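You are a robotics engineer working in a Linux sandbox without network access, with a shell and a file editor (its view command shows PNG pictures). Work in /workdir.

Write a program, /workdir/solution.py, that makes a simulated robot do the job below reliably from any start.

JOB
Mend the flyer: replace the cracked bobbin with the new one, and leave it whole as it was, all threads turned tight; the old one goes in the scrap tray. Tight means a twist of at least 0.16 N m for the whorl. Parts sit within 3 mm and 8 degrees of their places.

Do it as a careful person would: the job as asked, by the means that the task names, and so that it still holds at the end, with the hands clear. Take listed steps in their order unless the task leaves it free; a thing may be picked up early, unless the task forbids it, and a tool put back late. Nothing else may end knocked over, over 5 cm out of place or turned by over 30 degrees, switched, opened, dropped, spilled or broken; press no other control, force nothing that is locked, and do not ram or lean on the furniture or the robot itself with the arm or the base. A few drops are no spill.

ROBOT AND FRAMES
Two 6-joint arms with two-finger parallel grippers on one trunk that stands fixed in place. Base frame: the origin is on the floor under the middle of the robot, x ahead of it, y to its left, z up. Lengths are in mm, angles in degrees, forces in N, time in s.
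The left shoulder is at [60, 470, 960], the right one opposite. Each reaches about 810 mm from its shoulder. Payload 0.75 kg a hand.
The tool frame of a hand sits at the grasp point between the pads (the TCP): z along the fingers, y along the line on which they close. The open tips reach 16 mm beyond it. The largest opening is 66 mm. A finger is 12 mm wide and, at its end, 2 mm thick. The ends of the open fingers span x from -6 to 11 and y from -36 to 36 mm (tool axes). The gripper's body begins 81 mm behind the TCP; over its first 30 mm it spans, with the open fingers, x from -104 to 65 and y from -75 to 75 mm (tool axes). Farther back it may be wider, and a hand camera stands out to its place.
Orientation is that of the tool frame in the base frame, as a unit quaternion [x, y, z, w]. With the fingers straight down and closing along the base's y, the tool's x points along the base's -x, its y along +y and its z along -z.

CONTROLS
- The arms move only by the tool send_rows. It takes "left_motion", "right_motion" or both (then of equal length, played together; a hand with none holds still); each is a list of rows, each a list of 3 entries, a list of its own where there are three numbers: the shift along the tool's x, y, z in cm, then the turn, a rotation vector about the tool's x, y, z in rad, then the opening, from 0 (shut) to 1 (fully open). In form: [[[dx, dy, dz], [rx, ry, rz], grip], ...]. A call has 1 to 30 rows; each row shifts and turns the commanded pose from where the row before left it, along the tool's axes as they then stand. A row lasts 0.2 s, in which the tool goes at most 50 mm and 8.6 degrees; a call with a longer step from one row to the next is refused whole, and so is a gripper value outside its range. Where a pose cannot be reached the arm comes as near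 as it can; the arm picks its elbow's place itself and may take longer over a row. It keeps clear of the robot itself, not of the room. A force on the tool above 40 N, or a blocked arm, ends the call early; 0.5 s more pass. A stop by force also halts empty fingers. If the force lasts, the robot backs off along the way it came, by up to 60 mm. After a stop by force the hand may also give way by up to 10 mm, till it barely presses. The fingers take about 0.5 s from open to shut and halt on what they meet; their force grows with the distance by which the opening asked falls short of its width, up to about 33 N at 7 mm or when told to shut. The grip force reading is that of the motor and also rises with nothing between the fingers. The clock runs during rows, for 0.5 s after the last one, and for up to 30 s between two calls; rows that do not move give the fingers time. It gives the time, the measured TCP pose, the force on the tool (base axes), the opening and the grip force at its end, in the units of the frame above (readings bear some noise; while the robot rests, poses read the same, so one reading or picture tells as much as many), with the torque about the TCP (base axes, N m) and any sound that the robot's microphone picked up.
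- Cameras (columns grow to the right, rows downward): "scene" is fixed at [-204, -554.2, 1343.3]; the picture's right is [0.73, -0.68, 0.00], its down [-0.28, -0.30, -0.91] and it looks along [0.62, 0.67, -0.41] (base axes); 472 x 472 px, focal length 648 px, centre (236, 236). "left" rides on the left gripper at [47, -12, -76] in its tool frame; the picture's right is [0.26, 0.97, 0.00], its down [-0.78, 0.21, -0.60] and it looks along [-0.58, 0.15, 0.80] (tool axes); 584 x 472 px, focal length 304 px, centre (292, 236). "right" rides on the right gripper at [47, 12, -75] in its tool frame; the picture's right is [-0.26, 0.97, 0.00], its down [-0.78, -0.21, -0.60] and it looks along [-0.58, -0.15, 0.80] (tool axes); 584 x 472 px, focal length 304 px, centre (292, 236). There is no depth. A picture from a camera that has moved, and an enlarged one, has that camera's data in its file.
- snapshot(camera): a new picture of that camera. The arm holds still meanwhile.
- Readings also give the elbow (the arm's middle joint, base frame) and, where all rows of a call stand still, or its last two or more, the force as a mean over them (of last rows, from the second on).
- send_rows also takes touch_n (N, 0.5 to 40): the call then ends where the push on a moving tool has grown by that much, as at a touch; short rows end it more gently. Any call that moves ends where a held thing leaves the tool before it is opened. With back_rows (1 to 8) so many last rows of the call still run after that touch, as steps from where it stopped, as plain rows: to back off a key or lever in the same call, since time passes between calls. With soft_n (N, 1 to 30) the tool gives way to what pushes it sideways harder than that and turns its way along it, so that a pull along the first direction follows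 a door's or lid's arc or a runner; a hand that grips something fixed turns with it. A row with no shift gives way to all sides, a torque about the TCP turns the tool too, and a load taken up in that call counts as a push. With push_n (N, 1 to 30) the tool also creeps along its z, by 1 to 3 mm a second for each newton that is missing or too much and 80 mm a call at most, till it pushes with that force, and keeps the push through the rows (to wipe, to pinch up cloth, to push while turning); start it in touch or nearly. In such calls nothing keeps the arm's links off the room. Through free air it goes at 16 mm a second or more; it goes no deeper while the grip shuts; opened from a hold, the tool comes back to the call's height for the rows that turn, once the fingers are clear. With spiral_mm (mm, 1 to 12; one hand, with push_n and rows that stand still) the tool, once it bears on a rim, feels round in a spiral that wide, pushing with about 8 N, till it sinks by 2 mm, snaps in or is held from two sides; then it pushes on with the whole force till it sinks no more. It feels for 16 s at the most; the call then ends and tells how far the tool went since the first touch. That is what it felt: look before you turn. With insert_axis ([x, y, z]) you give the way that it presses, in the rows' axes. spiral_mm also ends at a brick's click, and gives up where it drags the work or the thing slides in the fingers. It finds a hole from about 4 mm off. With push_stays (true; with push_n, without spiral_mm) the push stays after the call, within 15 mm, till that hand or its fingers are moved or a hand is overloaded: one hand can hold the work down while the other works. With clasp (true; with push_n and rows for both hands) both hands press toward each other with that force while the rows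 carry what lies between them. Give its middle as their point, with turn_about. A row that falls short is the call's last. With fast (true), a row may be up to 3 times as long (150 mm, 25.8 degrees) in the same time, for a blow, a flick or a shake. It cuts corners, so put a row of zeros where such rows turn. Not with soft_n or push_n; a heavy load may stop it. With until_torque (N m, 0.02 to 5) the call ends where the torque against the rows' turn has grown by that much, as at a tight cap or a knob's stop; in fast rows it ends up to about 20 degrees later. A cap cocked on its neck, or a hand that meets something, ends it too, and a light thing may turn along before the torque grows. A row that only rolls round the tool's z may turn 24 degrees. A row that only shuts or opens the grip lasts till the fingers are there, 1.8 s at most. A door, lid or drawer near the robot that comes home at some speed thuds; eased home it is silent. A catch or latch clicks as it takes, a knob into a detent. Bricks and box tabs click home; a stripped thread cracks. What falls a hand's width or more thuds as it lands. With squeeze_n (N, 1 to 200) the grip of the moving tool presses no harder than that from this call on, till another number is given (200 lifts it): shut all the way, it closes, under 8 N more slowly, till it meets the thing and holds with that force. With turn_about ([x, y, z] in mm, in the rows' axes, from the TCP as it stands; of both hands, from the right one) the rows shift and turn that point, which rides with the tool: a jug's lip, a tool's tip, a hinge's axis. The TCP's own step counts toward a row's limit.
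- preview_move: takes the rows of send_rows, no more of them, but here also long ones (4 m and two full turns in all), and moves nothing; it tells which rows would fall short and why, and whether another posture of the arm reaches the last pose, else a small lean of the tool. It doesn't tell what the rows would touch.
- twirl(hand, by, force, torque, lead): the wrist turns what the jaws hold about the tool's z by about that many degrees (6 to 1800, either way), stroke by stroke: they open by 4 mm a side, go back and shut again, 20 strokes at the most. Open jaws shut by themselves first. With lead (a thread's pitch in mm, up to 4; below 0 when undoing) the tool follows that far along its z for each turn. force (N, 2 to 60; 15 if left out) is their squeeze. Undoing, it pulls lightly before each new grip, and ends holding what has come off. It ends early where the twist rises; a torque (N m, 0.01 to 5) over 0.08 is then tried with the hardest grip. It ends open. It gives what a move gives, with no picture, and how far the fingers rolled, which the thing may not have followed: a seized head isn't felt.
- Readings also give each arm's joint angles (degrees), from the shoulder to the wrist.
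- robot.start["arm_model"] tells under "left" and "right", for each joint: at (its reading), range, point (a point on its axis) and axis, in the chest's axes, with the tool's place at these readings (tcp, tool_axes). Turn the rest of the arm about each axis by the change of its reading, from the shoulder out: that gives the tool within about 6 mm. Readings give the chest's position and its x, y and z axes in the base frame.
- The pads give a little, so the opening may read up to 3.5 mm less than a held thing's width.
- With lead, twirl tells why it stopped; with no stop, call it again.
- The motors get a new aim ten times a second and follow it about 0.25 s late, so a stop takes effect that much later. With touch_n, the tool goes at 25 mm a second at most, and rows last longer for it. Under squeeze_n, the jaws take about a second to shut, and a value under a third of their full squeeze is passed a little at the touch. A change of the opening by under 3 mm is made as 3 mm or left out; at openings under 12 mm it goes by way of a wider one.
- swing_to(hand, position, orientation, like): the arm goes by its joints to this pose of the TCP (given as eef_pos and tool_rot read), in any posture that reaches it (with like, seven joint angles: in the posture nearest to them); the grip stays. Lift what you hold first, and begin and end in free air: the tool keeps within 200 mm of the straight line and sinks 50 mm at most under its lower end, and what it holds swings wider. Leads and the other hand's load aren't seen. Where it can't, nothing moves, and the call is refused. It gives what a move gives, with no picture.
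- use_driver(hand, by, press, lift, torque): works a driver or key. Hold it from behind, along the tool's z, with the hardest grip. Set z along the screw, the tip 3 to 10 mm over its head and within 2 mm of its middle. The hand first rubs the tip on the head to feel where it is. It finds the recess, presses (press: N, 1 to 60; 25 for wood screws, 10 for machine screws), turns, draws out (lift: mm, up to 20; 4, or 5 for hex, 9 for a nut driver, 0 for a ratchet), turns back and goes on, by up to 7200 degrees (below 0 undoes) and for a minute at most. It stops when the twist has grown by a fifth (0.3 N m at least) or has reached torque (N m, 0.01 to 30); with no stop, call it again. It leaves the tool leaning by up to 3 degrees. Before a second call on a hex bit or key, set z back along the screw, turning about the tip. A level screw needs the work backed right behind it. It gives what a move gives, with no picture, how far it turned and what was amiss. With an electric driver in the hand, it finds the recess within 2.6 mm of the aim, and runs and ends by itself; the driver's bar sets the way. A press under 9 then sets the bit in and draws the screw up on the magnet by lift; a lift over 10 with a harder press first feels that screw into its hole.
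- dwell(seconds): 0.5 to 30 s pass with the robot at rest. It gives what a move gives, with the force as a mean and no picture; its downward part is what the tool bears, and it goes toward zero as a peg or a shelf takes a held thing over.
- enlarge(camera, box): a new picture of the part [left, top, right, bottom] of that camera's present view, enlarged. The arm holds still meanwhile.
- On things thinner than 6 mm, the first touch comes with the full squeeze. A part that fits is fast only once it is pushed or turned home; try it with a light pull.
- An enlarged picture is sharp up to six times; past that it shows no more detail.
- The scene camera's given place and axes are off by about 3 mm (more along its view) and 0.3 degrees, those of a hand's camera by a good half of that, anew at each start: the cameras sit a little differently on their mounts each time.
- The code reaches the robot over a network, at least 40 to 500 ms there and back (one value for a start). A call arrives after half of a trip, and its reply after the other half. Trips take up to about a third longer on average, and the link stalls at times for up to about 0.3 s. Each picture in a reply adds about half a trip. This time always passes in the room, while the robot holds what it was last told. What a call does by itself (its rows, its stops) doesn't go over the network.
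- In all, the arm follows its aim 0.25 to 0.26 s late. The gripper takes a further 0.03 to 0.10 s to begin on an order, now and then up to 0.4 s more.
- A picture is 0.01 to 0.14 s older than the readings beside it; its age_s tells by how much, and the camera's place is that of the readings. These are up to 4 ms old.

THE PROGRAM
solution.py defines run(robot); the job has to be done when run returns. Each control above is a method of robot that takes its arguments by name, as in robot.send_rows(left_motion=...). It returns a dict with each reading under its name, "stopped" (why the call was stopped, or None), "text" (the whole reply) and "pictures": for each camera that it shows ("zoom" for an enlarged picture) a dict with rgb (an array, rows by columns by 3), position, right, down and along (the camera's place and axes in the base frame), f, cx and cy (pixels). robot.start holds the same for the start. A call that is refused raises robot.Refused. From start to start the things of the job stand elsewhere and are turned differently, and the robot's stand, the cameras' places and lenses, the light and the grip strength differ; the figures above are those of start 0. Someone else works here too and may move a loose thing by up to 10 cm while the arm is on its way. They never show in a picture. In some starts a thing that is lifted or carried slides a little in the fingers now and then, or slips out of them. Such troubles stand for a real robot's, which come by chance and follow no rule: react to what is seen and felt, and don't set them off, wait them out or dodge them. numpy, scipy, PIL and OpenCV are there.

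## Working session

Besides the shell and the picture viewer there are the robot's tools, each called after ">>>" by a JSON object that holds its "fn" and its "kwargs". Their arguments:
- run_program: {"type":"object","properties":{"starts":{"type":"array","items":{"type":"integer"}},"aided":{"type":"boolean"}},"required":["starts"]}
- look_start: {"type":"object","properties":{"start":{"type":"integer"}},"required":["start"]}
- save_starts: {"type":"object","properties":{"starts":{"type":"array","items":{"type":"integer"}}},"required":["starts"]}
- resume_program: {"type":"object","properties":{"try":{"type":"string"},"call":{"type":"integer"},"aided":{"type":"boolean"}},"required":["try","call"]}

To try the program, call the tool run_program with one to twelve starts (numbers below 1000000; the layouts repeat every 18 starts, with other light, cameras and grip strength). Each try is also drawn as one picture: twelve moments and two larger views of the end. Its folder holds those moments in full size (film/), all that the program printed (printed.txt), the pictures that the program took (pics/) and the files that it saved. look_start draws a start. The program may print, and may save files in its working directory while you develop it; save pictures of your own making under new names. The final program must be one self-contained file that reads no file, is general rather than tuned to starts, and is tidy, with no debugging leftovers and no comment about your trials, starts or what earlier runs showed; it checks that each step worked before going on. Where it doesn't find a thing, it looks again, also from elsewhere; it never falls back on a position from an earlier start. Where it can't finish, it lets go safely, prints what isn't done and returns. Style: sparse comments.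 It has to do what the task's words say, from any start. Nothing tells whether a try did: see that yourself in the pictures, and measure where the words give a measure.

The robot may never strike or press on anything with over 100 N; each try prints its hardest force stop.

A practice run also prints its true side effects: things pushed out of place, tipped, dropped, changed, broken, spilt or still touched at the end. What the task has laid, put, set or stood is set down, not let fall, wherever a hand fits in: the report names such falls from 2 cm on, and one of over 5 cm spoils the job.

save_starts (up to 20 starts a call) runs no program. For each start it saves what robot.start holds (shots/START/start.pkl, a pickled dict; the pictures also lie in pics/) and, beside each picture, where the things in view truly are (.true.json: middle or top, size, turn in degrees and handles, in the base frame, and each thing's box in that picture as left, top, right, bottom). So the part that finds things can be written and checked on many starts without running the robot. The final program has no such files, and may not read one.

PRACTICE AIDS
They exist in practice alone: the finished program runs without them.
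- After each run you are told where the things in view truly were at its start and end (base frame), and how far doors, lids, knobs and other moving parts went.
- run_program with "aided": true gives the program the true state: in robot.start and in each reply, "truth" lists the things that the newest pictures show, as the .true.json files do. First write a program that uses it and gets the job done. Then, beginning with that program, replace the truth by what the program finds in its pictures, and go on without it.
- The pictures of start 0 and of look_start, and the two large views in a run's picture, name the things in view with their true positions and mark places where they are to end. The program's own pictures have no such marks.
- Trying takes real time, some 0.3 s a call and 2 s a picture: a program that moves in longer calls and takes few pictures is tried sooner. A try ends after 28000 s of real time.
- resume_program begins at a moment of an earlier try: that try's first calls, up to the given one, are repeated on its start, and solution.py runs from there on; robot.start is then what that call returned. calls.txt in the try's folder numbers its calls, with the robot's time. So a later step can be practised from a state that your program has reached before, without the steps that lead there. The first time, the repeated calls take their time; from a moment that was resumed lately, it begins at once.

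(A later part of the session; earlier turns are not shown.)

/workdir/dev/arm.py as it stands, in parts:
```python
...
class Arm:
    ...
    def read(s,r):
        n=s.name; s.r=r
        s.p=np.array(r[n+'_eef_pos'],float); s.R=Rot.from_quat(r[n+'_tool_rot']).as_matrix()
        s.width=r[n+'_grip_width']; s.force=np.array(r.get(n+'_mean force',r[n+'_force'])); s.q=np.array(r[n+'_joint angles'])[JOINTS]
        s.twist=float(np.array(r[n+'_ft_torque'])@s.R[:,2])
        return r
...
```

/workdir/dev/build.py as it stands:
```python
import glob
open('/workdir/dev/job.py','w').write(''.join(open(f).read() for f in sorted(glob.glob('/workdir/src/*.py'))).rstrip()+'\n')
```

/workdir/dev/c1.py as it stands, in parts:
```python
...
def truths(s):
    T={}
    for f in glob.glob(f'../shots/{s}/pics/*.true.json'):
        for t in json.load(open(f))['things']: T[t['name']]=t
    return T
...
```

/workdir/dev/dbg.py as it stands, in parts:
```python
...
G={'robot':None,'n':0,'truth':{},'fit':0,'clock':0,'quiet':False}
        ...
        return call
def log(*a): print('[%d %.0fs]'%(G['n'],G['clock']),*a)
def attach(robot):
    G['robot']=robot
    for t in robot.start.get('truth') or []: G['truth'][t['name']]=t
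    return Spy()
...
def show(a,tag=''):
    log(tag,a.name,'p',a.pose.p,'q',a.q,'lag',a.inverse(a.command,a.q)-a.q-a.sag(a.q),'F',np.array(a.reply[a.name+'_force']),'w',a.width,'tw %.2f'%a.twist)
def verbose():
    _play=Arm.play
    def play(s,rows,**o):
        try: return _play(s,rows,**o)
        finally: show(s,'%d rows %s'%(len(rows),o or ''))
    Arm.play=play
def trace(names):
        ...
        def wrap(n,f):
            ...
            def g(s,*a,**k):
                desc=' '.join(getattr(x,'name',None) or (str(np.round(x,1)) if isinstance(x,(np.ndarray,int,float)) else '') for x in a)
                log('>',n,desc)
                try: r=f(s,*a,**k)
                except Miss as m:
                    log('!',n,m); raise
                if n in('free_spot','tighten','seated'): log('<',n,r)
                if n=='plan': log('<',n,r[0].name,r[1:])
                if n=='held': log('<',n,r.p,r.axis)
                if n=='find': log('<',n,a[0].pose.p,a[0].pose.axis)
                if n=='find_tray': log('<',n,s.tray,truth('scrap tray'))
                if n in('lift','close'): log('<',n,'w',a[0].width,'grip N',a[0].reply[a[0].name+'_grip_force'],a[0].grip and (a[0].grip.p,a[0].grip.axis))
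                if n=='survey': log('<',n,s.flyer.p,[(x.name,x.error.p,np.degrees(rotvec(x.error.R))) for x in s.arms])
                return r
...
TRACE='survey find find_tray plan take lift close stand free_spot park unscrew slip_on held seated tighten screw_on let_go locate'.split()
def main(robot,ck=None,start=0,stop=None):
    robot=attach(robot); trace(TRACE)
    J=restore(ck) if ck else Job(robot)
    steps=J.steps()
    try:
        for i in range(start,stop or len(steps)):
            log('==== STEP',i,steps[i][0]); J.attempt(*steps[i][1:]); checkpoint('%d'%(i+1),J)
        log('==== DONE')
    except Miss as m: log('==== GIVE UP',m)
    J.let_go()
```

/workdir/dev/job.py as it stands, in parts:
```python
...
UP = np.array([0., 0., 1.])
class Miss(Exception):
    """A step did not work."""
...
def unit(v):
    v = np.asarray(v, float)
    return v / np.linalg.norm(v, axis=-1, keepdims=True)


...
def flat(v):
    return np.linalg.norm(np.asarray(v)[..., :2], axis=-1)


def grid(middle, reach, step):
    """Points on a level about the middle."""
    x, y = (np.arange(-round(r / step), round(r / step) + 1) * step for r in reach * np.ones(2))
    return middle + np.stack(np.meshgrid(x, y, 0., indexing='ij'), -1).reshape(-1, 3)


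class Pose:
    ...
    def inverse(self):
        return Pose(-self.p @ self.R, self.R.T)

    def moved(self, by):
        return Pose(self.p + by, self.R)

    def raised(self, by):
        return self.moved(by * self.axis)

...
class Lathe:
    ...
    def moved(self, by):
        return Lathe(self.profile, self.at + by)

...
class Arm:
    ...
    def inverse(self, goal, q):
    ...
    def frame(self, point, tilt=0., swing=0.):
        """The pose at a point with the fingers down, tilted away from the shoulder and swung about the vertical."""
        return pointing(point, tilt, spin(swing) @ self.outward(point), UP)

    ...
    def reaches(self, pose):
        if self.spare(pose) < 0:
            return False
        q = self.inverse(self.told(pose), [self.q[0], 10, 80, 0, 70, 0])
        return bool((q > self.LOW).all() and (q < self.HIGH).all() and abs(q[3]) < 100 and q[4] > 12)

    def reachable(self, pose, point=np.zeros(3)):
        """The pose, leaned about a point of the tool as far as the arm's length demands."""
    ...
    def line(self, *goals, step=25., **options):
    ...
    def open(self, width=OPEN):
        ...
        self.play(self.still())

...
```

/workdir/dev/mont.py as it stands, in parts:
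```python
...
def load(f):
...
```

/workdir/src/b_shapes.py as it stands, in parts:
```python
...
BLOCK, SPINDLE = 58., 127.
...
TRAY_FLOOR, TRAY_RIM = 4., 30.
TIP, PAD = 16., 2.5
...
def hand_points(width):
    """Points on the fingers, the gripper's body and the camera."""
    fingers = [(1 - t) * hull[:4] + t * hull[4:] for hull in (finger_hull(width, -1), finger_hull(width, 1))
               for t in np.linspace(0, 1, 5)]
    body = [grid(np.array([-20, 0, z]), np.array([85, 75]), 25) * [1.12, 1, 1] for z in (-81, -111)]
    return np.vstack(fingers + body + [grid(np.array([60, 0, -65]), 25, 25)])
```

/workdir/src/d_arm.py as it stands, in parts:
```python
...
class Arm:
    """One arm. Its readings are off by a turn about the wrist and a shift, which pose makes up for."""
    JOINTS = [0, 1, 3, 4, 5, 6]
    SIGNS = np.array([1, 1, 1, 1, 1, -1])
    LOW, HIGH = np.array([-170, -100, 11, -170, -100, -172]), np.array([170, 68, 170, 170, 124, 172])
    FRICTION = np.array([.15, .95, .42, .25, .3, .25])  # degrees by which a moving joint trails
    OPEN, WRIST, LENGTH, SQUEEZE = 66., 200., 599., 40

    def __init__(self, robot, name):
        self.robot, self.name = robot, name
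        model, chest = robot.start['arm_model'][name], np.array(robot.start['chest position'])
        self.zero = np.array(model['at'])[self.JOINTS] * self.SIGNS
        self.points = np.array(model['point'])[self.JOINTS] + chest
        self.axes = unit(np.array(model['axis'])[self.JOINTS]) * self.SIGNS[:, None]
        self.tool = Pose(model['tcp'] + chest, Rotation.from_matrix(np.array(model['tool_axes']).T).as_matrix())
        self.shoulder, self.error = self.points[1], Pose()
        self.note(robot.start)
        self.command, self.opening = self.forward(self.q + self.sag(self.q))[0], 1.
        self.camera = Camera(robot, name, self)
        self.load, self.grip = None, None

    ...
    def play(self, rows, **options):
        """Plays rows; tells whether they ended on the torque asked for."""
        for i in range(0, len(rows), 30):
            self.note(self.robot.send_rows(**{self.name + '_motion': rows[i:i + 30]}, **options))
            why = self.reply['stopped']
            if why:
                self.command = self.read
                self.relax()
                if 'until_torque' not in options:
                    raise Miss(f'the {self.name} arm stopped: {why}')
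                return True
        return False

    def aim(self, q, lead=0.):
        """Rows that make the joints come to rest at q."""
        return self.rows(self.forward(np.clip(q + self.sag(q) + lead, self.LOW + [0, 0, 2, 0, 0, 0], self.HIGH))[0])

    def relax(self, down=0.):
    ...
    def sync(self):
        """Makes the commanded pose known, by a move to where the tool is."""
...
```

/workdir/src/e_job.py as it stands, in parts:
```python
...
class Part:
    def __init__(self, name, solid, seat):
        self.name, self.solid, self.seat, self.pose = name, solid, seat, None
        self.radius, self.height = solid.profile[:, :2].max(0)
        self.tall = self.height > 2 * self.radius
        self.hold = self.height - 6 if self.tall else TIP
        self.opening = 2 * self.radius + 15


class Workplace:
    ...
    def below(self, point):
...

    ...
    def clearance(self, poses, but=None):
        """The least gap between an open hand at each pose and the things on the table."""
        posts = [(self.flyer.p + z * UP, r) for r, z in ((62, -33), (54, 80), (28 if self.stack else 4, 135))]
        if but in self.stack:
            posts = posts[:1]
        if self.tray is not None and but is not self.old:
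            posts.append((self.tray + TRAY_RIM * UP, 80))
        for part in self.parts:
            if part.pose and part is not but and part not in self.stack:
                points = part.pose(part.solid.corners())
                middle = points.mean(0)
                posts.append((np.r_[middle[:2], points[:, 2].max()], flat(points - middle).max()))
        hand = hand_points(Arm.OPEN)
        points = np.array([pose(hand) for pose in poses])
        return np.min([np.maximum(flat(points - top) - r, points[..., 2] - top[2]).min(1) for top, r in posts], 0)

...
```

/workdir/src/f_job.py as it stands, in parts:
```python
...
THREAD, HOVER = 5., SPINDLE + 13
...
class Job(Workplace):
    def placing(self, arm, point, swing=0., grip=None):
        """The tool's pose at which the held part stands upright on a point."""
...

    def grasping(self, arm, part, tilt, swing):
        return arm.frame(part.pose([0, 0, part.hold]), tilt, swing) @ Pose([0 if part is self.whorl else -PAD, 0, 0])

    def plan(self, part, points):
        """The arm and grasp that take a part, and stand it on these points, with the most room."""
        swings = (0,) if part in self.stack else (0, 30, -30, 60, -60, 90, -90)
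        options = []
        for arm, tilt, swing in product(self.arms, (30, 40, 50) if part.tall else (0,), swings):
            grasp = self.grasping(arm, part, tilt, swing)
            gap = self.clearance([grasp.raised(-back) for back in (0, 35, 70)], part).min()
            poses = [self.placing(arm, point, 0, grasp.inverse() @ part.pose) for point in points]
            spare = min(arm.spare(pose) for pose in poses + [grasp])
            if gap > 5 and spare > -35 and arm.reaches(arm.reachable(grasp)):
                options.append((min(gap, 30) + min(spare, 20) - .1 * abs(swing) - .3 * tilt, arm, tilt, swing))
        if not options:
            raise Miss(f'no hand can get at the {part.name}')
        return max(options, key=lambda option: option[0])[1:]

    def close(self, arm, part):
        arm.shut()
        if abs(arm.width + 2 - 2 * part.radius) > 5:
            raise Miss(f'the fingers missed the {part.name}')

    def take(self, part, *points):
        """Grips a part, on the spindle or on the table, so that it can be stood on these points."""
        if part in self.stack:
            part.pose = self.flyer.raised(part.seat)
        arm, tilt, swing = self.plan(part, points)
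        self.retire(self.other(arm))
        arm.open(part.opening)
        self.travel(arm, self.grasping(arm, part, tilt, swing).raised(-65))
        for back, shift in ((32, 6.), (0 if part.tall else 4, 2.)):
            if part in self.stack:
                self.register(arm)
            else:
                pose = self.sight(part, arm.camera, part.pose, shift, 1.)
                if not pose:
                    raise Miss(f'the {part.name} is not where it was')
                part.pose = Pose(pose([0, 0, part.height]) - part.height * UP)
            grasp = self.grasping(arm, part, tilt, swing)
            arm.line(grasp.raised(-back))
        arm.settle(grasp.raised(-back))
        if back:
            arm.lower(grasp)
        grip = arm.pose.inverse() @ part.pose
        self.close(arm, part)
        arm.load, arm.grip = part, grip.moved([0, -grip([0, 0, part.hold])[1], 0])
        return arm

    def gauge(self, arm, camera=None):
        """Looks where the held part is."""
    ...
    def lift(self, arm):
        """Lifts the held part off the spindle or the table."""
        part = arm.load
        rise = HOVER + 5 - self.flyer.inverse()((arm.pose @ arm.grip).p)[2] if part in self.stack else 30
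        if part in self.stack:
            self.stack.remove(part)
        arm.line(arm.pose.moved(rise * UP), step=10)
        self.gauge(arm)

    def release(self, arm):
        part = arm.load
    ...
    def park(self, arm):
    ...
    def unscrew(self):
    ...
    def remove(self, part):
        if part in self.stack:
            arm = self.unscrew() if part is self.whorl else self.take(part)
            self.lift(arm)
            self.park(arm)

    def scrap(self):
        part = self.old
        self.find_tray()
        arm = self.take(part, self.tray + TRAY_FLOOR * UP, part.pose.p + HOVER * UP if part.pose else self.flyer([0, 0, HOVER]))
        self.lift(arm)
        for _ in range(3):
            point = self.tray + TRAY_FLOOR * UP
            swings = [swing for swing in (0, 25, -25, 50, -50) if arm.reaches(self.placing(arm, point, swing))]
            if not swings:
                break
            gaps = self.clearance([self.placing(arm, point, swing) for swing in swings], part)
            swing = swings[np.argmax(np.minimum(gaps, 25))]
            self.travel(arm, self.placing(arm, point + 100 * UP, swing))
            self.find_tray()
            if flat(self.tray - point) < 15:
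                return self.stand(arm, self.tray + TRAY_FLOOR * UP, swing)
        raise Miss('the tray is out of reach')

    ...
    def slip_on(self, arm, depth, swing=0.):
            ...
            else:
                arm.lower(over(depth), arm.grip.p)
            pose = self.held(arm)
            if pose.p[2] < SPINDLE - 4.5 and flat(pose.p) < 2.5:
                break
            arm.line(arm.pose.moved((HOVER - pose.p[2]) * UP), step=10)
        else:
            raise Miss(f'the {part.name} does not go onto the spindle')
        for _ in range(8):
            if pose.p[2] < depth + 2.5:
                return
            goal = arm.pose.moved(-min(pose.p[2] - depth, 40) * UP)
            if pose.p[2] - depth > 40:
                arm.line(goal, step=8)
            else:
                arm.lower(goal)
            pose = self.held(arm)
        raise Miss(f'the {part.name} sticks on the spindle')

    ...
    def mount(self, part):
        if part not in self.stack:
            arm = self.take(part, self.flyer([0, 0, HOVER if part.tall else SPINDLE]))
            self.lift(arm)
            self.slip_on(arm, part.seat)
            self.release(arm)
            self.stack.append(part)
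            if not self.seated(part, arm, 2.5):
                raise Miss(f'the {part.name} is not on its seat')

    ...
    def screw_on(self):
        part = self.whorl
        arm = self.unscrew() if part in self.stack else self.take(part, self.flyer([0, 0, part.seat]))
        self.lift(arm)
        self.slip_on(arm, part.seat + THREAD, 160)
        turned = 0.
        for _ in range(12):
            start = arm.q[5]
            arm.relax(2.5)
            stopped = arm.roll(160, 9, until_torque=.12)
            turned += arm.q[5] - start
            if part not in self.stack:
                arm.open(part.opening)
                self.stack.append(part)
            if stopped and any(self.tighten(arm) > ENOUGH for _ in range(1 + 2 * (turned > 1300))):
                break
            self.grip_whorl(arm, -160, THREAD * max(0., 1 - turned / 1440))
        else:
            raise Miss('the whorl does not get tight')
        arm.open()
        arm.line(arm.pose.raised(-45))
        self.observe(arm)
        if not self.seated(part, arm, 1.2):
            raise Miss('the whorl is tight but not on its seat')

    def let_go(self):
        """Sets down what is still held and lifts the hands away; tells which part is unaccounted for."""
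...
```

```bash
cd /workdir && python3 - <<'E'
import pickle,numpy as np
np.set_printoptions(precision=2,suppress=True,linewidth=200)
for s in (0,11):
    d=pickle.load(open(f'shots/{s}/start.pkl','rb'))
    for n in('left','right'):
        m=d['arm_model'][n]
        print(s,n,'at',m['at'],'range',m['range']); print(np.array(m['axis']).T); print(d[n+'_joint angles'], d[n+'_tool_rot'])
E
grep -v " f[0-9]" runs/026_start0/printed.txt | sed -n 90,125p | cut -c1-200; ls runs/026_start11 runs/026_start11/pics | head -60
```

```text
0 left at [50.12, 8.94, 0.0, 66.49, 0.01, 105.31, 50.03] range [[-175.0, 175.0], [-104.0, 70.0], [0.0, 0.0], [2.0, 178.0], [-175.0, 175.0], [-105.0, 126.0], [-175.0, 175.0]]
[[ 0.    0.77  0.    0.77 -0.62  0.77  0.01]
 [ 0.    0.64  0.    0.64  0.74  0.64 -0.01]
 [-1.    0.    0.    0.   -0.25 -0.    1.  ]]
[50.1, 8.9, 0.0, 66.5, 0.0, 105.3, 50.0] [0.0, 1.0, 0.005, -0.003]
0 right at [60.28, 18.56, 0.0, 52.73, 0.02, 109.43, 60.08] range [[-175.0, 175.0], [-104.0, 70.0], [0.0, 0.0], [2.0, 178.0], [-175.0, 175.0], [-105.0, 126.0], [-175.0, 175.0]]
[[ 0.   -0.87  0.   -0.87  0.47 -0.87 -0.01]
 [ 0.    0.5   0.    0.5   0.82  0.5  -0.01]
 [ 1.    0.    0.    0.    0.32  0.   -1.  ]]
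[60.3, 18.6, 0.0, 52.7, 0.0, 109.4, 60.1] [-0.002, 1.0, -0.005, -0.003]
11 left at [61.33, 29.66, 0.0, 34.69, -0.02, 116.49, 61.29] range [[-175.0, 175.0], [-104.0, 70.0], [0.0, 0.0], [2.0, 178.0], [-175.0, 175.0], [-105.0, 126.0], [-175.0, 175.0]]
[[ 0.    0.88  0.    0.88 -0.43  0.88  0.01]
 [ 0.    0.48  0.    0.48  0.79  0.48 -0.01]
 [-1.    0.    0.    0.   -0.43  0.    1.  ]]
[61.3, 29.7, 0.0, 34.7, 0.0, 116.5, 61.3] [0.0, 1.0, 0.007, -0.003]
11 right at [49.36, 2.19, 0.0, 75.18, -0.06, 103.19, 49.28] range [[-175.0, 175.0], [-104.0, 70.0], [0.0, 0.0], [2.0, 178.0], [-175.0, 175.0], [-105.0, 126.0], [-175.0, 175.0]]
[[ 0.   -0.76  0.   -0.76  0.64 -0.76 -0.01]
 [ 0.    0.65  0.    0.65  0.74  0.65 -0.01]
 [ 1.    0.    0.    0.    0.22 -0.   -1.  ]]
[49.4, 2.2, 0.0, 75.2, -0.1, 103.2, 49.3] [0.0, 1.0, -0.004, -0.003]
[160 262s] < held [ -0.34  -0.38 141.11] [0.02 0.01 1.  ]
[161 264s] > held left
[162 264s] < held [ -0.11  -0.56 121.48] [0.   0.01 1.  ]
[163 267s] > held left
[164 267s] < held [-1.07 -0.74 87.67] [0.01 0.01 1.  ]
[165 270s] > held left
[166 270s] < held [-1.1  -0.96 60.44] [0.02 0.01 1.  ]
[167 273s] > held left
[168 273s] < held [-1.07 -1.05 37.48] [ 0.01 -0.    1.  ]
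[170 277s] > held left
[171 277s] < held [-0.84 -1.18 11.54] [ 0.01 -0.    1.  ]
[173 280s] > held left
[174 280s] < held [-0.75 -1.24  7.51] [ 0.01 -0.    1.  ]
[176 283s] > held left
[177 283s] < held [-0.69 -1.38  4.07] [0.01 0.   1.  ]
[179 286s] > held left
[180 286s] < held [-0.64 -1.41  2.06] [0.01 0.   1.  ]
[182 289s] > seated new bobbin left 2.5
[184 289s] < seated True
[184 289s] CHECKPOINT 5
[184 289s] ==== STEP 5 put the collar back
[184 289s] > take collar [439.   60.1 965.2]
[184 289s] > plan collar 
[184 289s] < plan left (0, 60)
/workdir/dev/job.py:287: RuntimeWarning: overflow encountered in multiply
  self.maps[shrink] = shrink * np.array([cv2.distanceTransform(np.uint8(~e), cv2.DIST_L2, 3) for e in facing])
[190 302s] ! take the collar is not where it was
Trying again: the collar is not where it was.
[190 302s] > let_go 
[191 306s] > locate collar
[193 309s] > seated collar left 2.5
[195 309s] < seated False
[195 309s] > find collar
[197 309s] < find [380.49 165.29 779.11] [0. 0. 1.]
[197 309s] > take collar [439.   60.1 965.2]
[197 309s] > plan collar 
runs/026_start11:
calls.txt
ck_1.pkl
f001_1.fit
f001_1.jpg
f004_2.fit
f004_2.jpg
f008_3.fit
f008_3.jpg
f008_4.fit
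f008_4.jpg
f010_5.fit
f010_5.jpg
f013_6.fit
f013_6.jpg
f016_7.fit
f016_7.jpg
f020_8.fit
f020_8.jpg
f022_9.fit
f022_9.jpg
film
film.png
pics
printed.txt
solution.py

runs/026_start11/pics:
000_left.json
000_left.png
000_right.json
000_right.png
000_scene.json
000_scene.png
001_left.json
001_left.png
004_right.json
004_right.png
008_scene.json
008_scene.png
009_zoom.json
009_zoom.png
012_zoom.json
012_zoom.png
014_scene.json
014_scene.png
015_zoom.json
015_zoom.png
016_scene.json
016_scene.png
018_zoom.json
018_zoom.png
021_right.json
021_right.png
024_zoom.json
024_zoom.png
026_zoom.json
026_zoom.png
```

View /workdir/runs/026_start0/film.png

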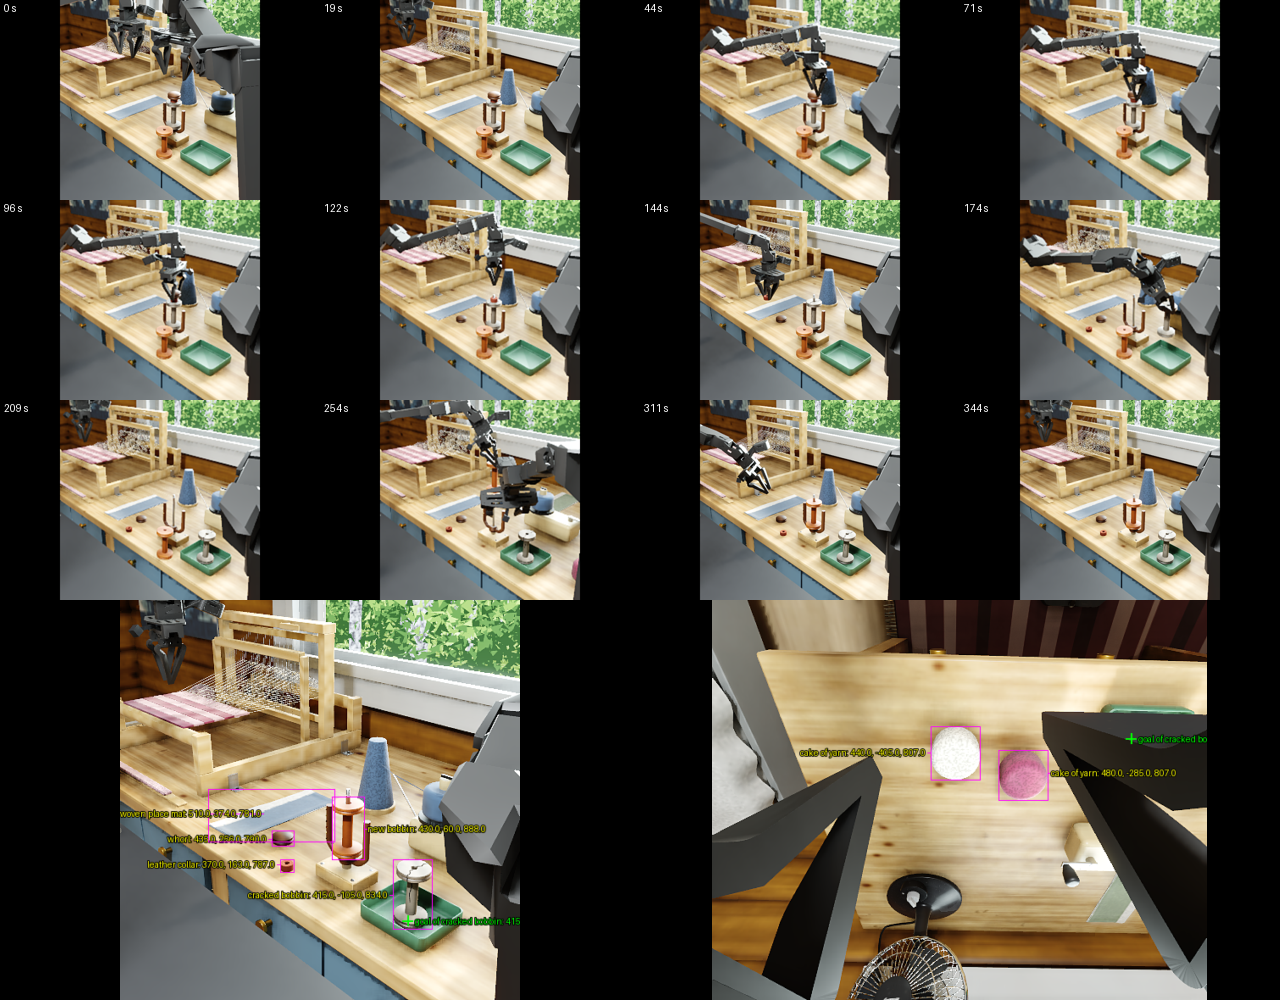

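```bash
cd /workdir && python3 - <<'E'
import re
def sub(f,a,b):
    s=open(f).read(); assert s.count(a)==1,(f,a,s.count(a)); open(f,'w').write(s.replace(a,b))
f='src/d_arm.py'
sub(f,"    SIGNS = np.array([1, 1, 1, 1, 1, -1])\n","")
sub(f,"""        self.zero = np.array(model['at'])[self.JOINTS] * self.SIGNS
""","""        self.signs = np.r_[np.ones(5), np.sign(np.dot(model['axis'][-1], model['tool_axes'][2]))]
        self.zero = np.array(model['at'])[self.JOINTS] * self.signs
""")
s=open(f).read().replace('self.SIGNS','self.signs'); open(f,'w').write(s)
sub(f,"""                return True
        return False

    def aim""","""                return True
            if 'out of reach' in self.reply['text']:
                self.sync()
                break
        return False

    def aim""")
f='src/c_vision.py'
sub(f,"""            self.maps[shrink] = shrink * np.array([cv2.distanceTransform(np.uint8(~e), cv2.DIST_L2, 3) for e in facing])
""","""            self.maps[shrink] = shrink * np.minimum([cv2.distanceTransform(np.uint8(~e), cv2.DIST_L2, 3)
                                                     for e in facing], 1000)
""")
E
grep -c TEXT runs/026_start0/printed.txt runs/026_start4/printed.txt; grep -v " f[0-9]" runs/026_start4/printed.txt | grep -v "^.*> held" | sed -n 1,120p | cut -c1-170
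```

```text
runs/026_start0/printed.txt:0
runs/026_start4/printed.txt:0
[0 0s] ==== STEP 0 find the things
[0 0s] > survey 
[11 19s] > find new bobbin
[13 19s] < find [558.04 199.07 783.99] [0. 0. 1.]
[13 19s] > find_tray 
[14 19s] < find_tray [414.4   -2.06 784.42] ([415.0, -5.0, 795.0], -90.0, 0)
[18 28s] < survey [430.4  151.94 842.42] [('left', array([ 6.54, -5.5 ,  5.83]), array([-2.22,  3.48,  3.58])), ('right', array([-15.2 ,  -4.77,   3.24]), array([ 0.32, -
[18 28s] CHECKPOINT 1
[18 28s] ==== STEP 1 take off the whorl
[18 28s] > unscrew 
[28 49s] > close left whorl
[29 51s] < close w 43.8 grip N 33.0 None
[37 67s] > close left whorl
[38 68s] < close w 44.0 grip N 33.2 None
[42 78s] > close left whorl
[43 79s] < close w 44.9 grip N 32.9 None
[47 89s] > close left whorl
[48 91s] < close w 44.2 grip N 33.2 None
[54 104s] > close left whorl
[55 105s] < close w 43.8 grip N 33.0 None
[57 110s] > lift left
[59 112s] < lift w 43.6 grip N 32.8 (array([ 0.35, -0.4 , 12.94]), array([ 0., -0., -1.]))
[59 112s] > park left
[59 112s] > free_spot left
[59 112s] < free_spot (array([420.4 , 346.94, 784.42]), 0)
[61 120s] > find new bobbin
[63 120s] < find [558.04 199.06 783.99] [0. 0. 1.]
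[63 120s] > stand left [420.4 346.9 784.4] 0
[70 130s] CHECKPOINT 2
[70 130s] ==== STEP 2 take off the collar
[70 130s] > take collar
[70 130s] > plan collar 
[70 130s] < plan left (0, 0)
[79 143s] > close left collar
[80 144s] < close w 24.6 grip N 32.9 (array([-0.59,  0.1 , 12.93]), array([ 0.01, -0.01, -1.  ]))
[80 144s] > lift left
[82 146s] < lift w 24.6 grip N 33.0 (array([ 4.68,  0.44, 16.66]), array([-0., -0., -1.]))
[82 146s] > park left
[82 146s] > free_spot left
[82 146s] < free_spot (array([345.4 , 316.94, 784.42]), 45)
[83 151s] > find new bobbin
[85 151s] < find [558.04 199.06 784.  ] [0. 0. 1.]
[85 151s] > stand left [345.4 316.9 784.4] 45
[92 161s] CHECKPOINT 3
[92 161s] ==== STEP 3 put the cracked bobbin in the scrap tray
[92 161s] > find_tray 
[93 161s] < find_tray [414.4   -0.06 784.42] ([415.0, -5.0, 795.0], -90.0, 0)
[93 161s] > take cracked bobbin [414.4  -0.1 788.4] [430.4 151.9 982.4]
[93 161s] > plan cracked bobbin 
[93 161s] < plan left (30, 0)
[99 171s] > close left cracked bobbin
[100 173s] < close w 52.6 grip N 32.7 (array([ 5.1 ,  0.33, 16.68]), array([-0.,  0., -1.]))
[100 173s] > lift left
[102 177s] < lift w 52.6 grip N 32.7 (array([48.28,  0.11, 80.43]), array([-0.49,  0.  , -0.87]))
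[103 182s] > find_tray 
[104 182s] < find_tray [414.4   -2.06 784.42] ([415.0, -5.0, 795.0], -90.0, 0)
[104 182s] > stand left [414.4  -2.1 788.4] 50
[111 190s] CHECKPOINT 4
[111 190s] ==== STEP 4 fit the new bobbin
[111 190s] > take new bobbin [430.4 151.9 982.4]
[111 190s] > plan new bobbin 
[111 190s] < plan left (30, -90)
[122 210s] > close left new bobbin
[123 211s] < close w 52.1 grip N 30.9 (array([48.19, -0.14, 80.32]), array([-0.49,  0.  , -0.87]))
[123 211s] > lift left
[125 213s] < lift w 52.1 grip N 30.2 (array([49.64,  1.91, 80.93]), array([-0.48, -0.01, -0.88]))
[125 213s] > slip_on left 0.0
[129 223s] < held [ -1.1   -2.2  143.63] [ 0.01 -0.    1.  ]
[133 229s] < held [ -0.15  -0.02 139.03] [ 0.01 -0.01  1.  ]
[135 232s] < held [  0.18  -0.38 111.85] [ 0.01 -0.01  1.  ]
[137 234s] < held [-0.95 -0.21 74.95] [ 0.03 -0.02  1.  ]
[139 237s] < held [-1.07 -0.6  36.3 ] [ 0.01 -0.    1.  ]
[142 241s] < held [-0.69 -1.26  0.7 ] [0.01 0.   1.  ]
[144 244s] > seated new bobbin left 2.5
[146 244s] < seated True
[146 244s] CHECKPOINT 5
[146 244s] ==== STEP 5 put the collar back
[146 244s] > take collar [430.4 151.9 969.4]
[146 244s] > plan collar 
[146 244s] < plan left (0, 30)
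[157 264s] > close left collar
[158 265s] < close w 24.0 grip N 32.4 (array([50.53,  2.03, 78.25]), array([-0.49, -0.02, -0.87]))
[158 265s] > lift left
[160 267s] < lift w 24.0 grip N 33.2 (array([ 4.94,  0.13, 16.46]), array([-0.03, -0.01, -1.  ]))
[160 267s] > slip_on left 100.0
[163 272s] < held [  1.7    4.46 156.47] [-0.01 -0.01  1.  ]
[168 278s] < held [ -0.49   0.23 139.93] [0.01 0.   1.  ]
[171 281s] < held [  0.72  -0.05 112.89] [-0.   -0.01  1.  ]
[175 285s] < held [ 0.67 -0.09 99.71] [-0.  0.  1.]
[177 289s] > seated collar left 2.5
[179 289s] < seated True
[179 289s] CHECKPOINT 6
[179 289s] ==== STEP 6 screw the whorl on tight
[179 289s] > screw_on 
[179 289s] > take whorl [430.4 151.9 956.9]
[179 289s] > plan whorl 
[179 289s] < plan left (0, 0)
[190 305s] > close left whorl
[191 307s] < close w 43.6 grip N 33.3 (array([ 5.54,  0.37, 16.11]), array([-0.04, -0.  , -1.  ]))
[191 307s] > lift left
[193 309s] < lift w 43.6 grip N 32.8 (array([ 2.62,  0.6 , 16.46]), array([-0.02, -0.  , -1.  ]))
[193 309s] > slip_on left 119.5 160
[197 318s] < held [  2.95  -0.22 155.49] [-0.03  0.01  1.  ]
[201 322s] < held [  0.3   -0.37 140.21] [ 0.01 -0.    1.  ]
[205 326s] < held [  0.76   0.12 122.12] [-0.01  0.    1.  ]
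[209 329s] < held [  0.33   0.65 119.37] [ 0. -0.  1.]
[219 354s] > close left whorl
[220 355s] < close w 44.9 grip N 33.2 (array([ 3.15, -0.23, 16.22]), array([-0.02, -0.  , -1.  ]))
[230 377s] > close left whorl
[231 378s] < close w 43.6 grip N 33.1 (array([ 3.15, -0.23, 16.22]), array([-0.02, -0.  , -1.  ]))
[238 396s] > close left whorl
[239 398s] < close w 44.7 grip N 33.2 (array([ 3.15, -0.23, 16.22]), array([-0.02, -0.  , -1.  ]))
[247 416s] > close left whorl
[248 417s] < close w 43.3 grip N 33.3 (array([ 3.15, -0.23, 16.22]), array([-0.02, -0.  , -1.  ]))
[250 423s] STOP stopped in row 21 (left hand): the torque grew by the amount asked; the commanded pose is now the measured one
[251 424s] > tighten left
[267 441s] > close left whorl
[268 442s] < close w 44.7 grip N 33.1 (array([ 3.15, -0.23, 16.22]), array([-0.02, -0.  , -1.  ]))
[279 452s] < tighten 0.26013369460503366
[283 457s] > seated whorl left 1.2
```

```bash
cd /workdir && cat dev/c1.py && python3 - <<'E'
import sys; sys.path.insert(0,'dev')
import json,glob,numpy as np
allt={}
for s in range(18):
    T={}
    for f in glob.glob(f'shots/{s}/pics/*.true.json')+glob.glob(f'shots/{s+18}/pics/*.true.json'):
        d=json.load(open(f)); d=d if isinstance(d,list) else d.get('things',d)
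        for t in d:
            if t.get('centre'): T[(t['name'],round(t['centre'][0]/20),)]=t
    fy=[t for k,t in T.items() if k[0]=='whorl'][0]['centre']
    nb=[t['centre'] for k,t in T.items() if k[0]=='new bobbin']
    print(s,fy,[list(np.round(np.array(c[:2])-fy[:2])) for c in nb])
    for k,t in T.items():
        if k[0] not in('whorl','new bobbin','cracked bobbin','leather collar') and 'drawer' not in k[0]:
            allt.setdefault((k[0],t['centre'][0],t['centre'][1]-fy[1],t['centre'][2],str(t.get('size'))),[]).append(s)
for k,v in sorted(allt.items()): print(k,len(v))
E
```

```text
from dbg import *
import json,glob
G['quiet']=True
def truths(s):
    T={}
    for f in glob.glob(f'../shots/{s}/pics/*.true.json'):
        for t in json.load(open(f))['things']: T[t['name']]=t
    return T
if __name__=='__main__':
  rng=np.random.default_rng(0)
  for s in range(36):
    d=pickle.load(open(f'../shots/{s}/start.pkl','rb')); T=truths(s); v=View(d['pictures']['scene'])
    hsv=cv2.cvtColor(np.float32(v.rgb)/255,cv2.COLOR_RGB2HSV); hsv[...,0]=(hsv[...,0]+60)%360-60
    F=np.array(T['cracked bobbin']['centre']); out=[]
    for name,c,sp in(('new',T['new bobbin']['centre']+np.array([0,0,45]),(10,10,2)),('core',T['new bobbin']['centre'],(2,2,10)),('whorl',T['whorl']['centre'],(7,7,3)),('collar',F+[0,0,55],(3,3,1)),('tray',F+[-15,-165,-95],(20,20,3)),('table',F+[50,0,-108],(70,170,0))):
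        x=v.sample(hsv,np.array(c)+rng.normal(size=(300,3))*sp); out.append('%s %4.0f %.2f %.2f'%(name,*np.median(x,0)))
    print(s,' | '.join(out))
0 [430.0, 60.0, 963.0] [[np.float64(-92.0), np.float64(-47.0)]]
1 [430.0, 60.0, 963.0] [[np.float64(64.0), np.float64(173.0)]]
2 [430.0, 160.0, 963.0] [[np.float64(130.0), np.float64(29.0)]]
3 [430.0, 60.0, 963.0] [[np.float64(84.0), np.float64(192.0)]]
4 [430.0, 160.0, 963.0] [[np.float64(128.0), np.float64(47.0)]]
5 [430.0, 110.0, 963.0] [[np.float64(41.0), np.float64(134.0)]]
6 [430.0, 60.0, 963.0] [[np.float64(148.0), np.float64(136.0)]]
7 [430.0, 60.0, 963.0] [[np.float64(-32.0), np.float64(122.0)]]
8 [430.0, 160.0, 963.0] [[np.float64(79.0), np.float64(89.0)]]
9 [430.0, 60.0, 963.0] [[np.float64(-24.0), np.float64(134.0)]]
10 [430.0, 160.0, 963.0] [[np.float64(109.0), np.float64(13.0)]]
11 [430.0, -90.0, 963.0] [[np.float64(124.0), np.float64(79.0)]]
12 [430.0, 60.0, 963.0] [[np.float64(59.0), np.float64(91.0)]]
13 [430.0, -90.0, 963.0] [[np.float64(-35.0), np.float64(84.0)]]
14 [430.0, 160.0, 963.0] [[np.float64(104.0), np.float64(78.0)]]
15 [430.0, 60.0, 963.0] [[np.float64(93.0), np.float64(126.0)]]
16 [430.0, 60.0, 963.0] [[np.float64(91.0), np.float64(111.0)]]
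17 [430.0, 160.0, 963.0] [[np.float64(113.0), np.float64(44.0)]]
('cake of yarn', 440.0, -465.0, 807.0, '[82.0, 82.0, 54.0]') 8
('cake of yarn', 480.0, -345.0, 807.0, '[82.0, 82.0, 54.0]') 16
('rag shuttle', 370.0, 770.0, 787.0, '[540.0, 28.0, 15.0]') 1
('scrap tray', 415.0, -165.0, 795.0, '[135.0, 115.0, 30.0]') 18
('woven place mat', 510.0, 314.0, 781.0, 'None') 15
('yarn winder crank', 650.0, -225.0, 882.0, 'None') 9
```

```bash
cd /workdir && python3 - <<'E'
def sub(f,a,b):
    s=open(f).read(); assert s.count(a)==1,(f,a,s.count(a)); open(f,'w').write(s.replace(a,b))
f='src/b_shapes.py'
sub(f,"""    body = [grid(np.array([-20, 0, z]), np.array([85, 75]), 25) * [1.12, 1, 1] for z in (-81, -111)]
    return np.vstack(fingers + body + [grid(np.array([60, 0, -65]), 25, 25)])""",
"""    body = [grid(np.array([-18, 0, z]), np.array([87.5, 75]), 12.5) for z in (-81, -111)]
    return np.vstack(fingers + body + [grid(np.array([60, 0, -65]), 25, 12.5)])""")
sub(f,"for t in np.linspace(0, 1, 5)]","for t in np.linspace(0, 1, 8)]")
f='src/e_job.py'
sub(f,"        self.hold = self.height - 6 if self.tall else TIP\n","")
sub(f,"""        posts = [(self.flyer.p + z * UP, r) for r, z in ((62, -33), (54, 80), (28 if self.stack else 4, 135))]
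        if but in self.stack:
            posts = posts[:1]
""","""        posts = [(self.flyer([0, 0, -33]), 62)]
        if but not in self.stack:
            posts += [(self.flyer([0, y, z]), r) for y, z, r in (
                (0, 135, 28 if self.stack else 10), (-47, 80, 10), (47, 80, 10), (-25, 14, 20), (25, 14, 20))]
""")
f='src/f_job.py'
s=open(f).read()
a=s.index("    def grasping("); b=s.index("    def close(")
s=s[:a]+'''    def grasping(self, arm, part, tilt, swing):
        """A bobbin is held by its upper flange, a low part with the fingertips level with its foot."""
        if part.tall:
            return arm.frame(part.pose([0, 0, part.height - 6]), tilt, swing) @ Pose([-PAD, 0, 0])
        pose = arm.frame(part.pose.p, tilt, swing) @ Pose([0 if part is self.whorl and not tilt else -PAD, 0, -9])
        return pose.moved(UP * (part.pose.p[2] - pose([9, 0, TIP])[2]))

    def plan(self, part, points):
        """The arm and grasp with the most room that take a part so that it can be stood on these points."""
        tilts = (30, 40, 50) if part.tall else (0,) if points or part in self.stack else (0, 15, 30)
        swings = (0,) if part in self.stack else range(-135, 136, 15)
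        options = []
        for arm, tilt, swing in product(self.arms, tilts, swings):
            grasp = self.grasping(arm, part, tilt, swing)
            gap = self.clearance([grasp.raised(-back) for back in (0, 35, 70)], part).min()
            poses = [self.placing(arm, point, 0, grasp.inverse() @ part.pose) for point in points]
            spare = min(arm.spare(pose) for pose in poses + [grasp])
            if gap > 6 and spare > -35:
                options.append((min(gap, 25) + min(spare, 20) - .1 * abs(swing) - .3 * tilt, arm, tilt, swing))
        for _, arm, tilt, swing in sorted(options, key=lambda option: -option[0]):
            if all(arm.reaches(arm.reachable(self.grasping(arm, part, tilt, swing).raised(-back))) for back in (0, 65)):
                return arm, tilt, swing

'''+s[b:]
open(f,'w').write(s)
sub(f,"""        arm, tilt, swing = self.plan(part, points)
""","""        elif points and not self.plan(part, points):
            self.park(self.lift(self.take(part)))
        choice = self.plan(part, points)
        if not choice:
            raise Miss(f'no hand can get at the {part.name}')
        arm, tilt, swing = choice
""")
sub(f,"-grip([0, 0, part.hold])[1]","-grip([0, 0, part.height - 6])[1]")
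sub(f,"""        arm.line(arm.pose.moved(rise * UP), step=10)
        self.gauge(arm)
""","""        arm.line(arm.pose.moved(rise * UP), step=10)
        self.gauge(arm)
        return arm
""")
sub(f,"""            arm = self.unscrew() if part is self.whorl else self.take(part)
            self.lift(arm)
            self.park(arm)
""","""            self.park(self.lift(self.unscrew() if part is self.whorl else self.take(part)))
""")
sub(f,"""        arm = self.take(part, self.tray + TRAY_FLOOR * UP, part.pose.p + HOVER * UP if part.pose else self.flyer([0, 0, HOVER]))
        self.lift(arm)
""","""        arm = self.lift(self.take(part, self.tray + TRAY_FLOOR * UP, self.flyer([0, 0, HOVER])))
""")
sub(f,"""            arm = self.take(part, self.flyer([0, 0, HOVER if part.tall else SPINDLE]))
            self.lift(arm)
""","""            arm = self.lift(self.take(part, self.flyer([0, 0, HOVER if part.tall else SPINDLE])))
""")
sub(f,"""        arm = self.unscrew() if part in self.stack else self.take(part, self.flyer([0, 0, part.seat]))
        self.lift(arm)
""","""        arm = self.lift(self.unscrew() if part in self.stack else self.take(part, self.flyer([0, 0, part.seat])))
""")
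sub(f,"""        for _ in range(8):
            if pose.p[2] < depth + 2.5:
                return
""","""        for count in range(10):
            if pose.p[2] < depth + 2.5 + .5 * count:
                return
""")
f='dev/dbg.py'
sub(f,"def log(*a): print('[%d %.0fs]'%(G['n'],G['clock']),*a)","""def log(*a):
    with open('log.txt','a') as f: print('[%d %.0fs]'%(G['n'],G['clock']),*a,file=f)""")
sub(f,"if n=='plan': log('<',n,r[0].name,r[1:])","if n=='plan': log('<',n,r and (r[0].name,r[1:]))")
sub(f,"if n=='held': log('<',n,r.p,r.axis)","if n=='held': log('<',n,r.p,r.axis,'grip',a[0].grip.p,a[0].grip.axis)")
sub(f,"robot=attach(robot); trace(TRACE)","robot=attach(robot); trace(TRACE); verbose()")
sub(f,"        log('==== DONE')\n    except Miss as m: log('==== GIVE UP',m)\n    J.let_go()","        log('==== DONE'); print('DONE')\n    except Miss as m: log('==== GIVE UP',m); print('GIVE UP',m)\n    J.let_go()")
sub(f,"finally: show(s,'%d rows %s'","finally: show(s,'    ~ %d rows %s'")
E
python3 dev/build.py && cat > dev/p1.py <<'E'
from c1 import *
class R:
    Refused=Exception
rng=np.random.default_rng(1)
for s in range(18):
    r=R(); r.start=pickle.load(open(f'../shots/{s}/start.pkl','rb')); T=truths(s); J=Job(r)
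    J.flyer=Pose(np.array(T['cracked bobbin']['centre'])-[0,0,50]); J.tray=J.below(J.flyer.p+[-15,-165,0]); J.stack=[]
    J.old.pose=Pose(J.tray+4*UP); nb=J.below(np.array(T['new bobbin']['centre'])); J.new.pose=Pose(nb)
    t=time.time(); c=J.plan(J.new,[J.flyer([0,0,HOVER])]); t=time.time()-t
    g=J.grasping(c[0],J.new,*c[1:]); fails=[]
    for k in range(25):
        d=rng.normal(size=3)*[1,1,0]; p=nb+unit(d)*rng.uniform(40,100)
        if flat(p-J.flyer.p)<85 or flat(p-J.tray)<100 or p[0]<320: continue
        J.new.pose=Pose(p)
        if not J.plan(J.new,[J.flyer([0,0,HOVER])]): fails.append((np.round(p-J.flyer.p)[:2],bool(J.plan(J.new,[]))))
    J.new.pose=Pose(nb)
    print(s,nb-J.flyer.p,c[0].name,c[1:],'gap %.0f'%J.clearance([g],J.new)[0],'t %.2f'%t,'maxx',g(hand_points(66))[:,0].max().round(),fails)
J.stack=[J.new]
for y in range(200,-60,-20):
    row=''
    for x in range(-120,181,20):
        p=J.below(J.flyer.p+[x,y,0]); J.collar.pose=Pose(p)
        row+=' ' if flat(p-J.flyer.p)<60 else 'V' if J.plan(J.collar,[J.flyer([0,0,SPINDLE])]) else 't' if J.plan(J.collar,[]) else '.'
    print('%4d'%y,row)
E
cd dev && python3 p1.py
```

```text
0 [-92. -47. -58.] left (30, 45) gap 25 t 0.14 maxx 407.0 []
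1 [ 64. 173. -58.] left (30, 0) gap 56 t 0.13 maxx 576.0 []
2 [130.  29. -58.] left (30, -45) gap 35 t 0.13 maxx 647.0 []
3 [ 84. 193. -58.] left (30, 0) gap 83 t 0.12 maxx 594.0 []
4 [128.  47. -58.] left (30, -45) gap 37 t 0.13 maxx 645.0 []
5 [ 41. 134. -58.] left (30, -15) gap 30 t 0.13 maxx 561.0 []
6 [148. 136. -58.] left (30, 0) gap 63 t 0.13 maxx 660.0 []
7 [-32. 122. -58.] left (30, 0) gap 41 t 0.13 maxx 487.0 []
8 [ 79.  89. -58.] left (30, -60) gap 25 t 0.13 maxx 587.0 []
9 [-24. 134. -58.] left (30, 0) gap 41 t 0.13 maxx 494.0 []
10 [109.  13. -58.] left (30, -60) gap 24 t 0.14 maxx 618.0 []
11 [124.  79. -58.] left (50, 0) gap 24 t 0.14 maxx 612.0 []
12 [ 59.  91. -58.] left (30, -60) gap 32 t 0.13 maxx 577.0 []
13 [-35.  84. -58.] left (50, 15) gap 30 t 0.13 maxx 449.0 []
14 [104.  78. -58.] left (30, -30) gap 24 t 0.13 maxx 626.0 []
15 [ 93. 126. -58.] left (30, 0) gap 31 t 0.14 maxx 607.0 []
16 [ 91. 111. -58.] left (30, -15) gap 28 t 0.13 maxx 612.0 []
17 [113.  44. -58.] left (30, -45) gap 24 t 0.14 maxx 630.0 []
 200 VVVVVVVVVVVVVVVV
 180 VVVVVVVVVVVVVVVV
 160 VVVVVVVVVVVVVVVV
 140 VVVVVVVVVVVVVVVV
 120 VVVVtttttVVVVVVV
 100 VVVtt...ttVVVVVV
  80 VVt......ttVVVVt
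  60 VVt.......tVVVVt
  40 Vtt.     ..tVVtt
  20 Vt..     ...VVtt
   0 Vt..     ...Vttt
 -20 Vtt.     ...Vttt
 -40 Vtt.     ...tttt
```

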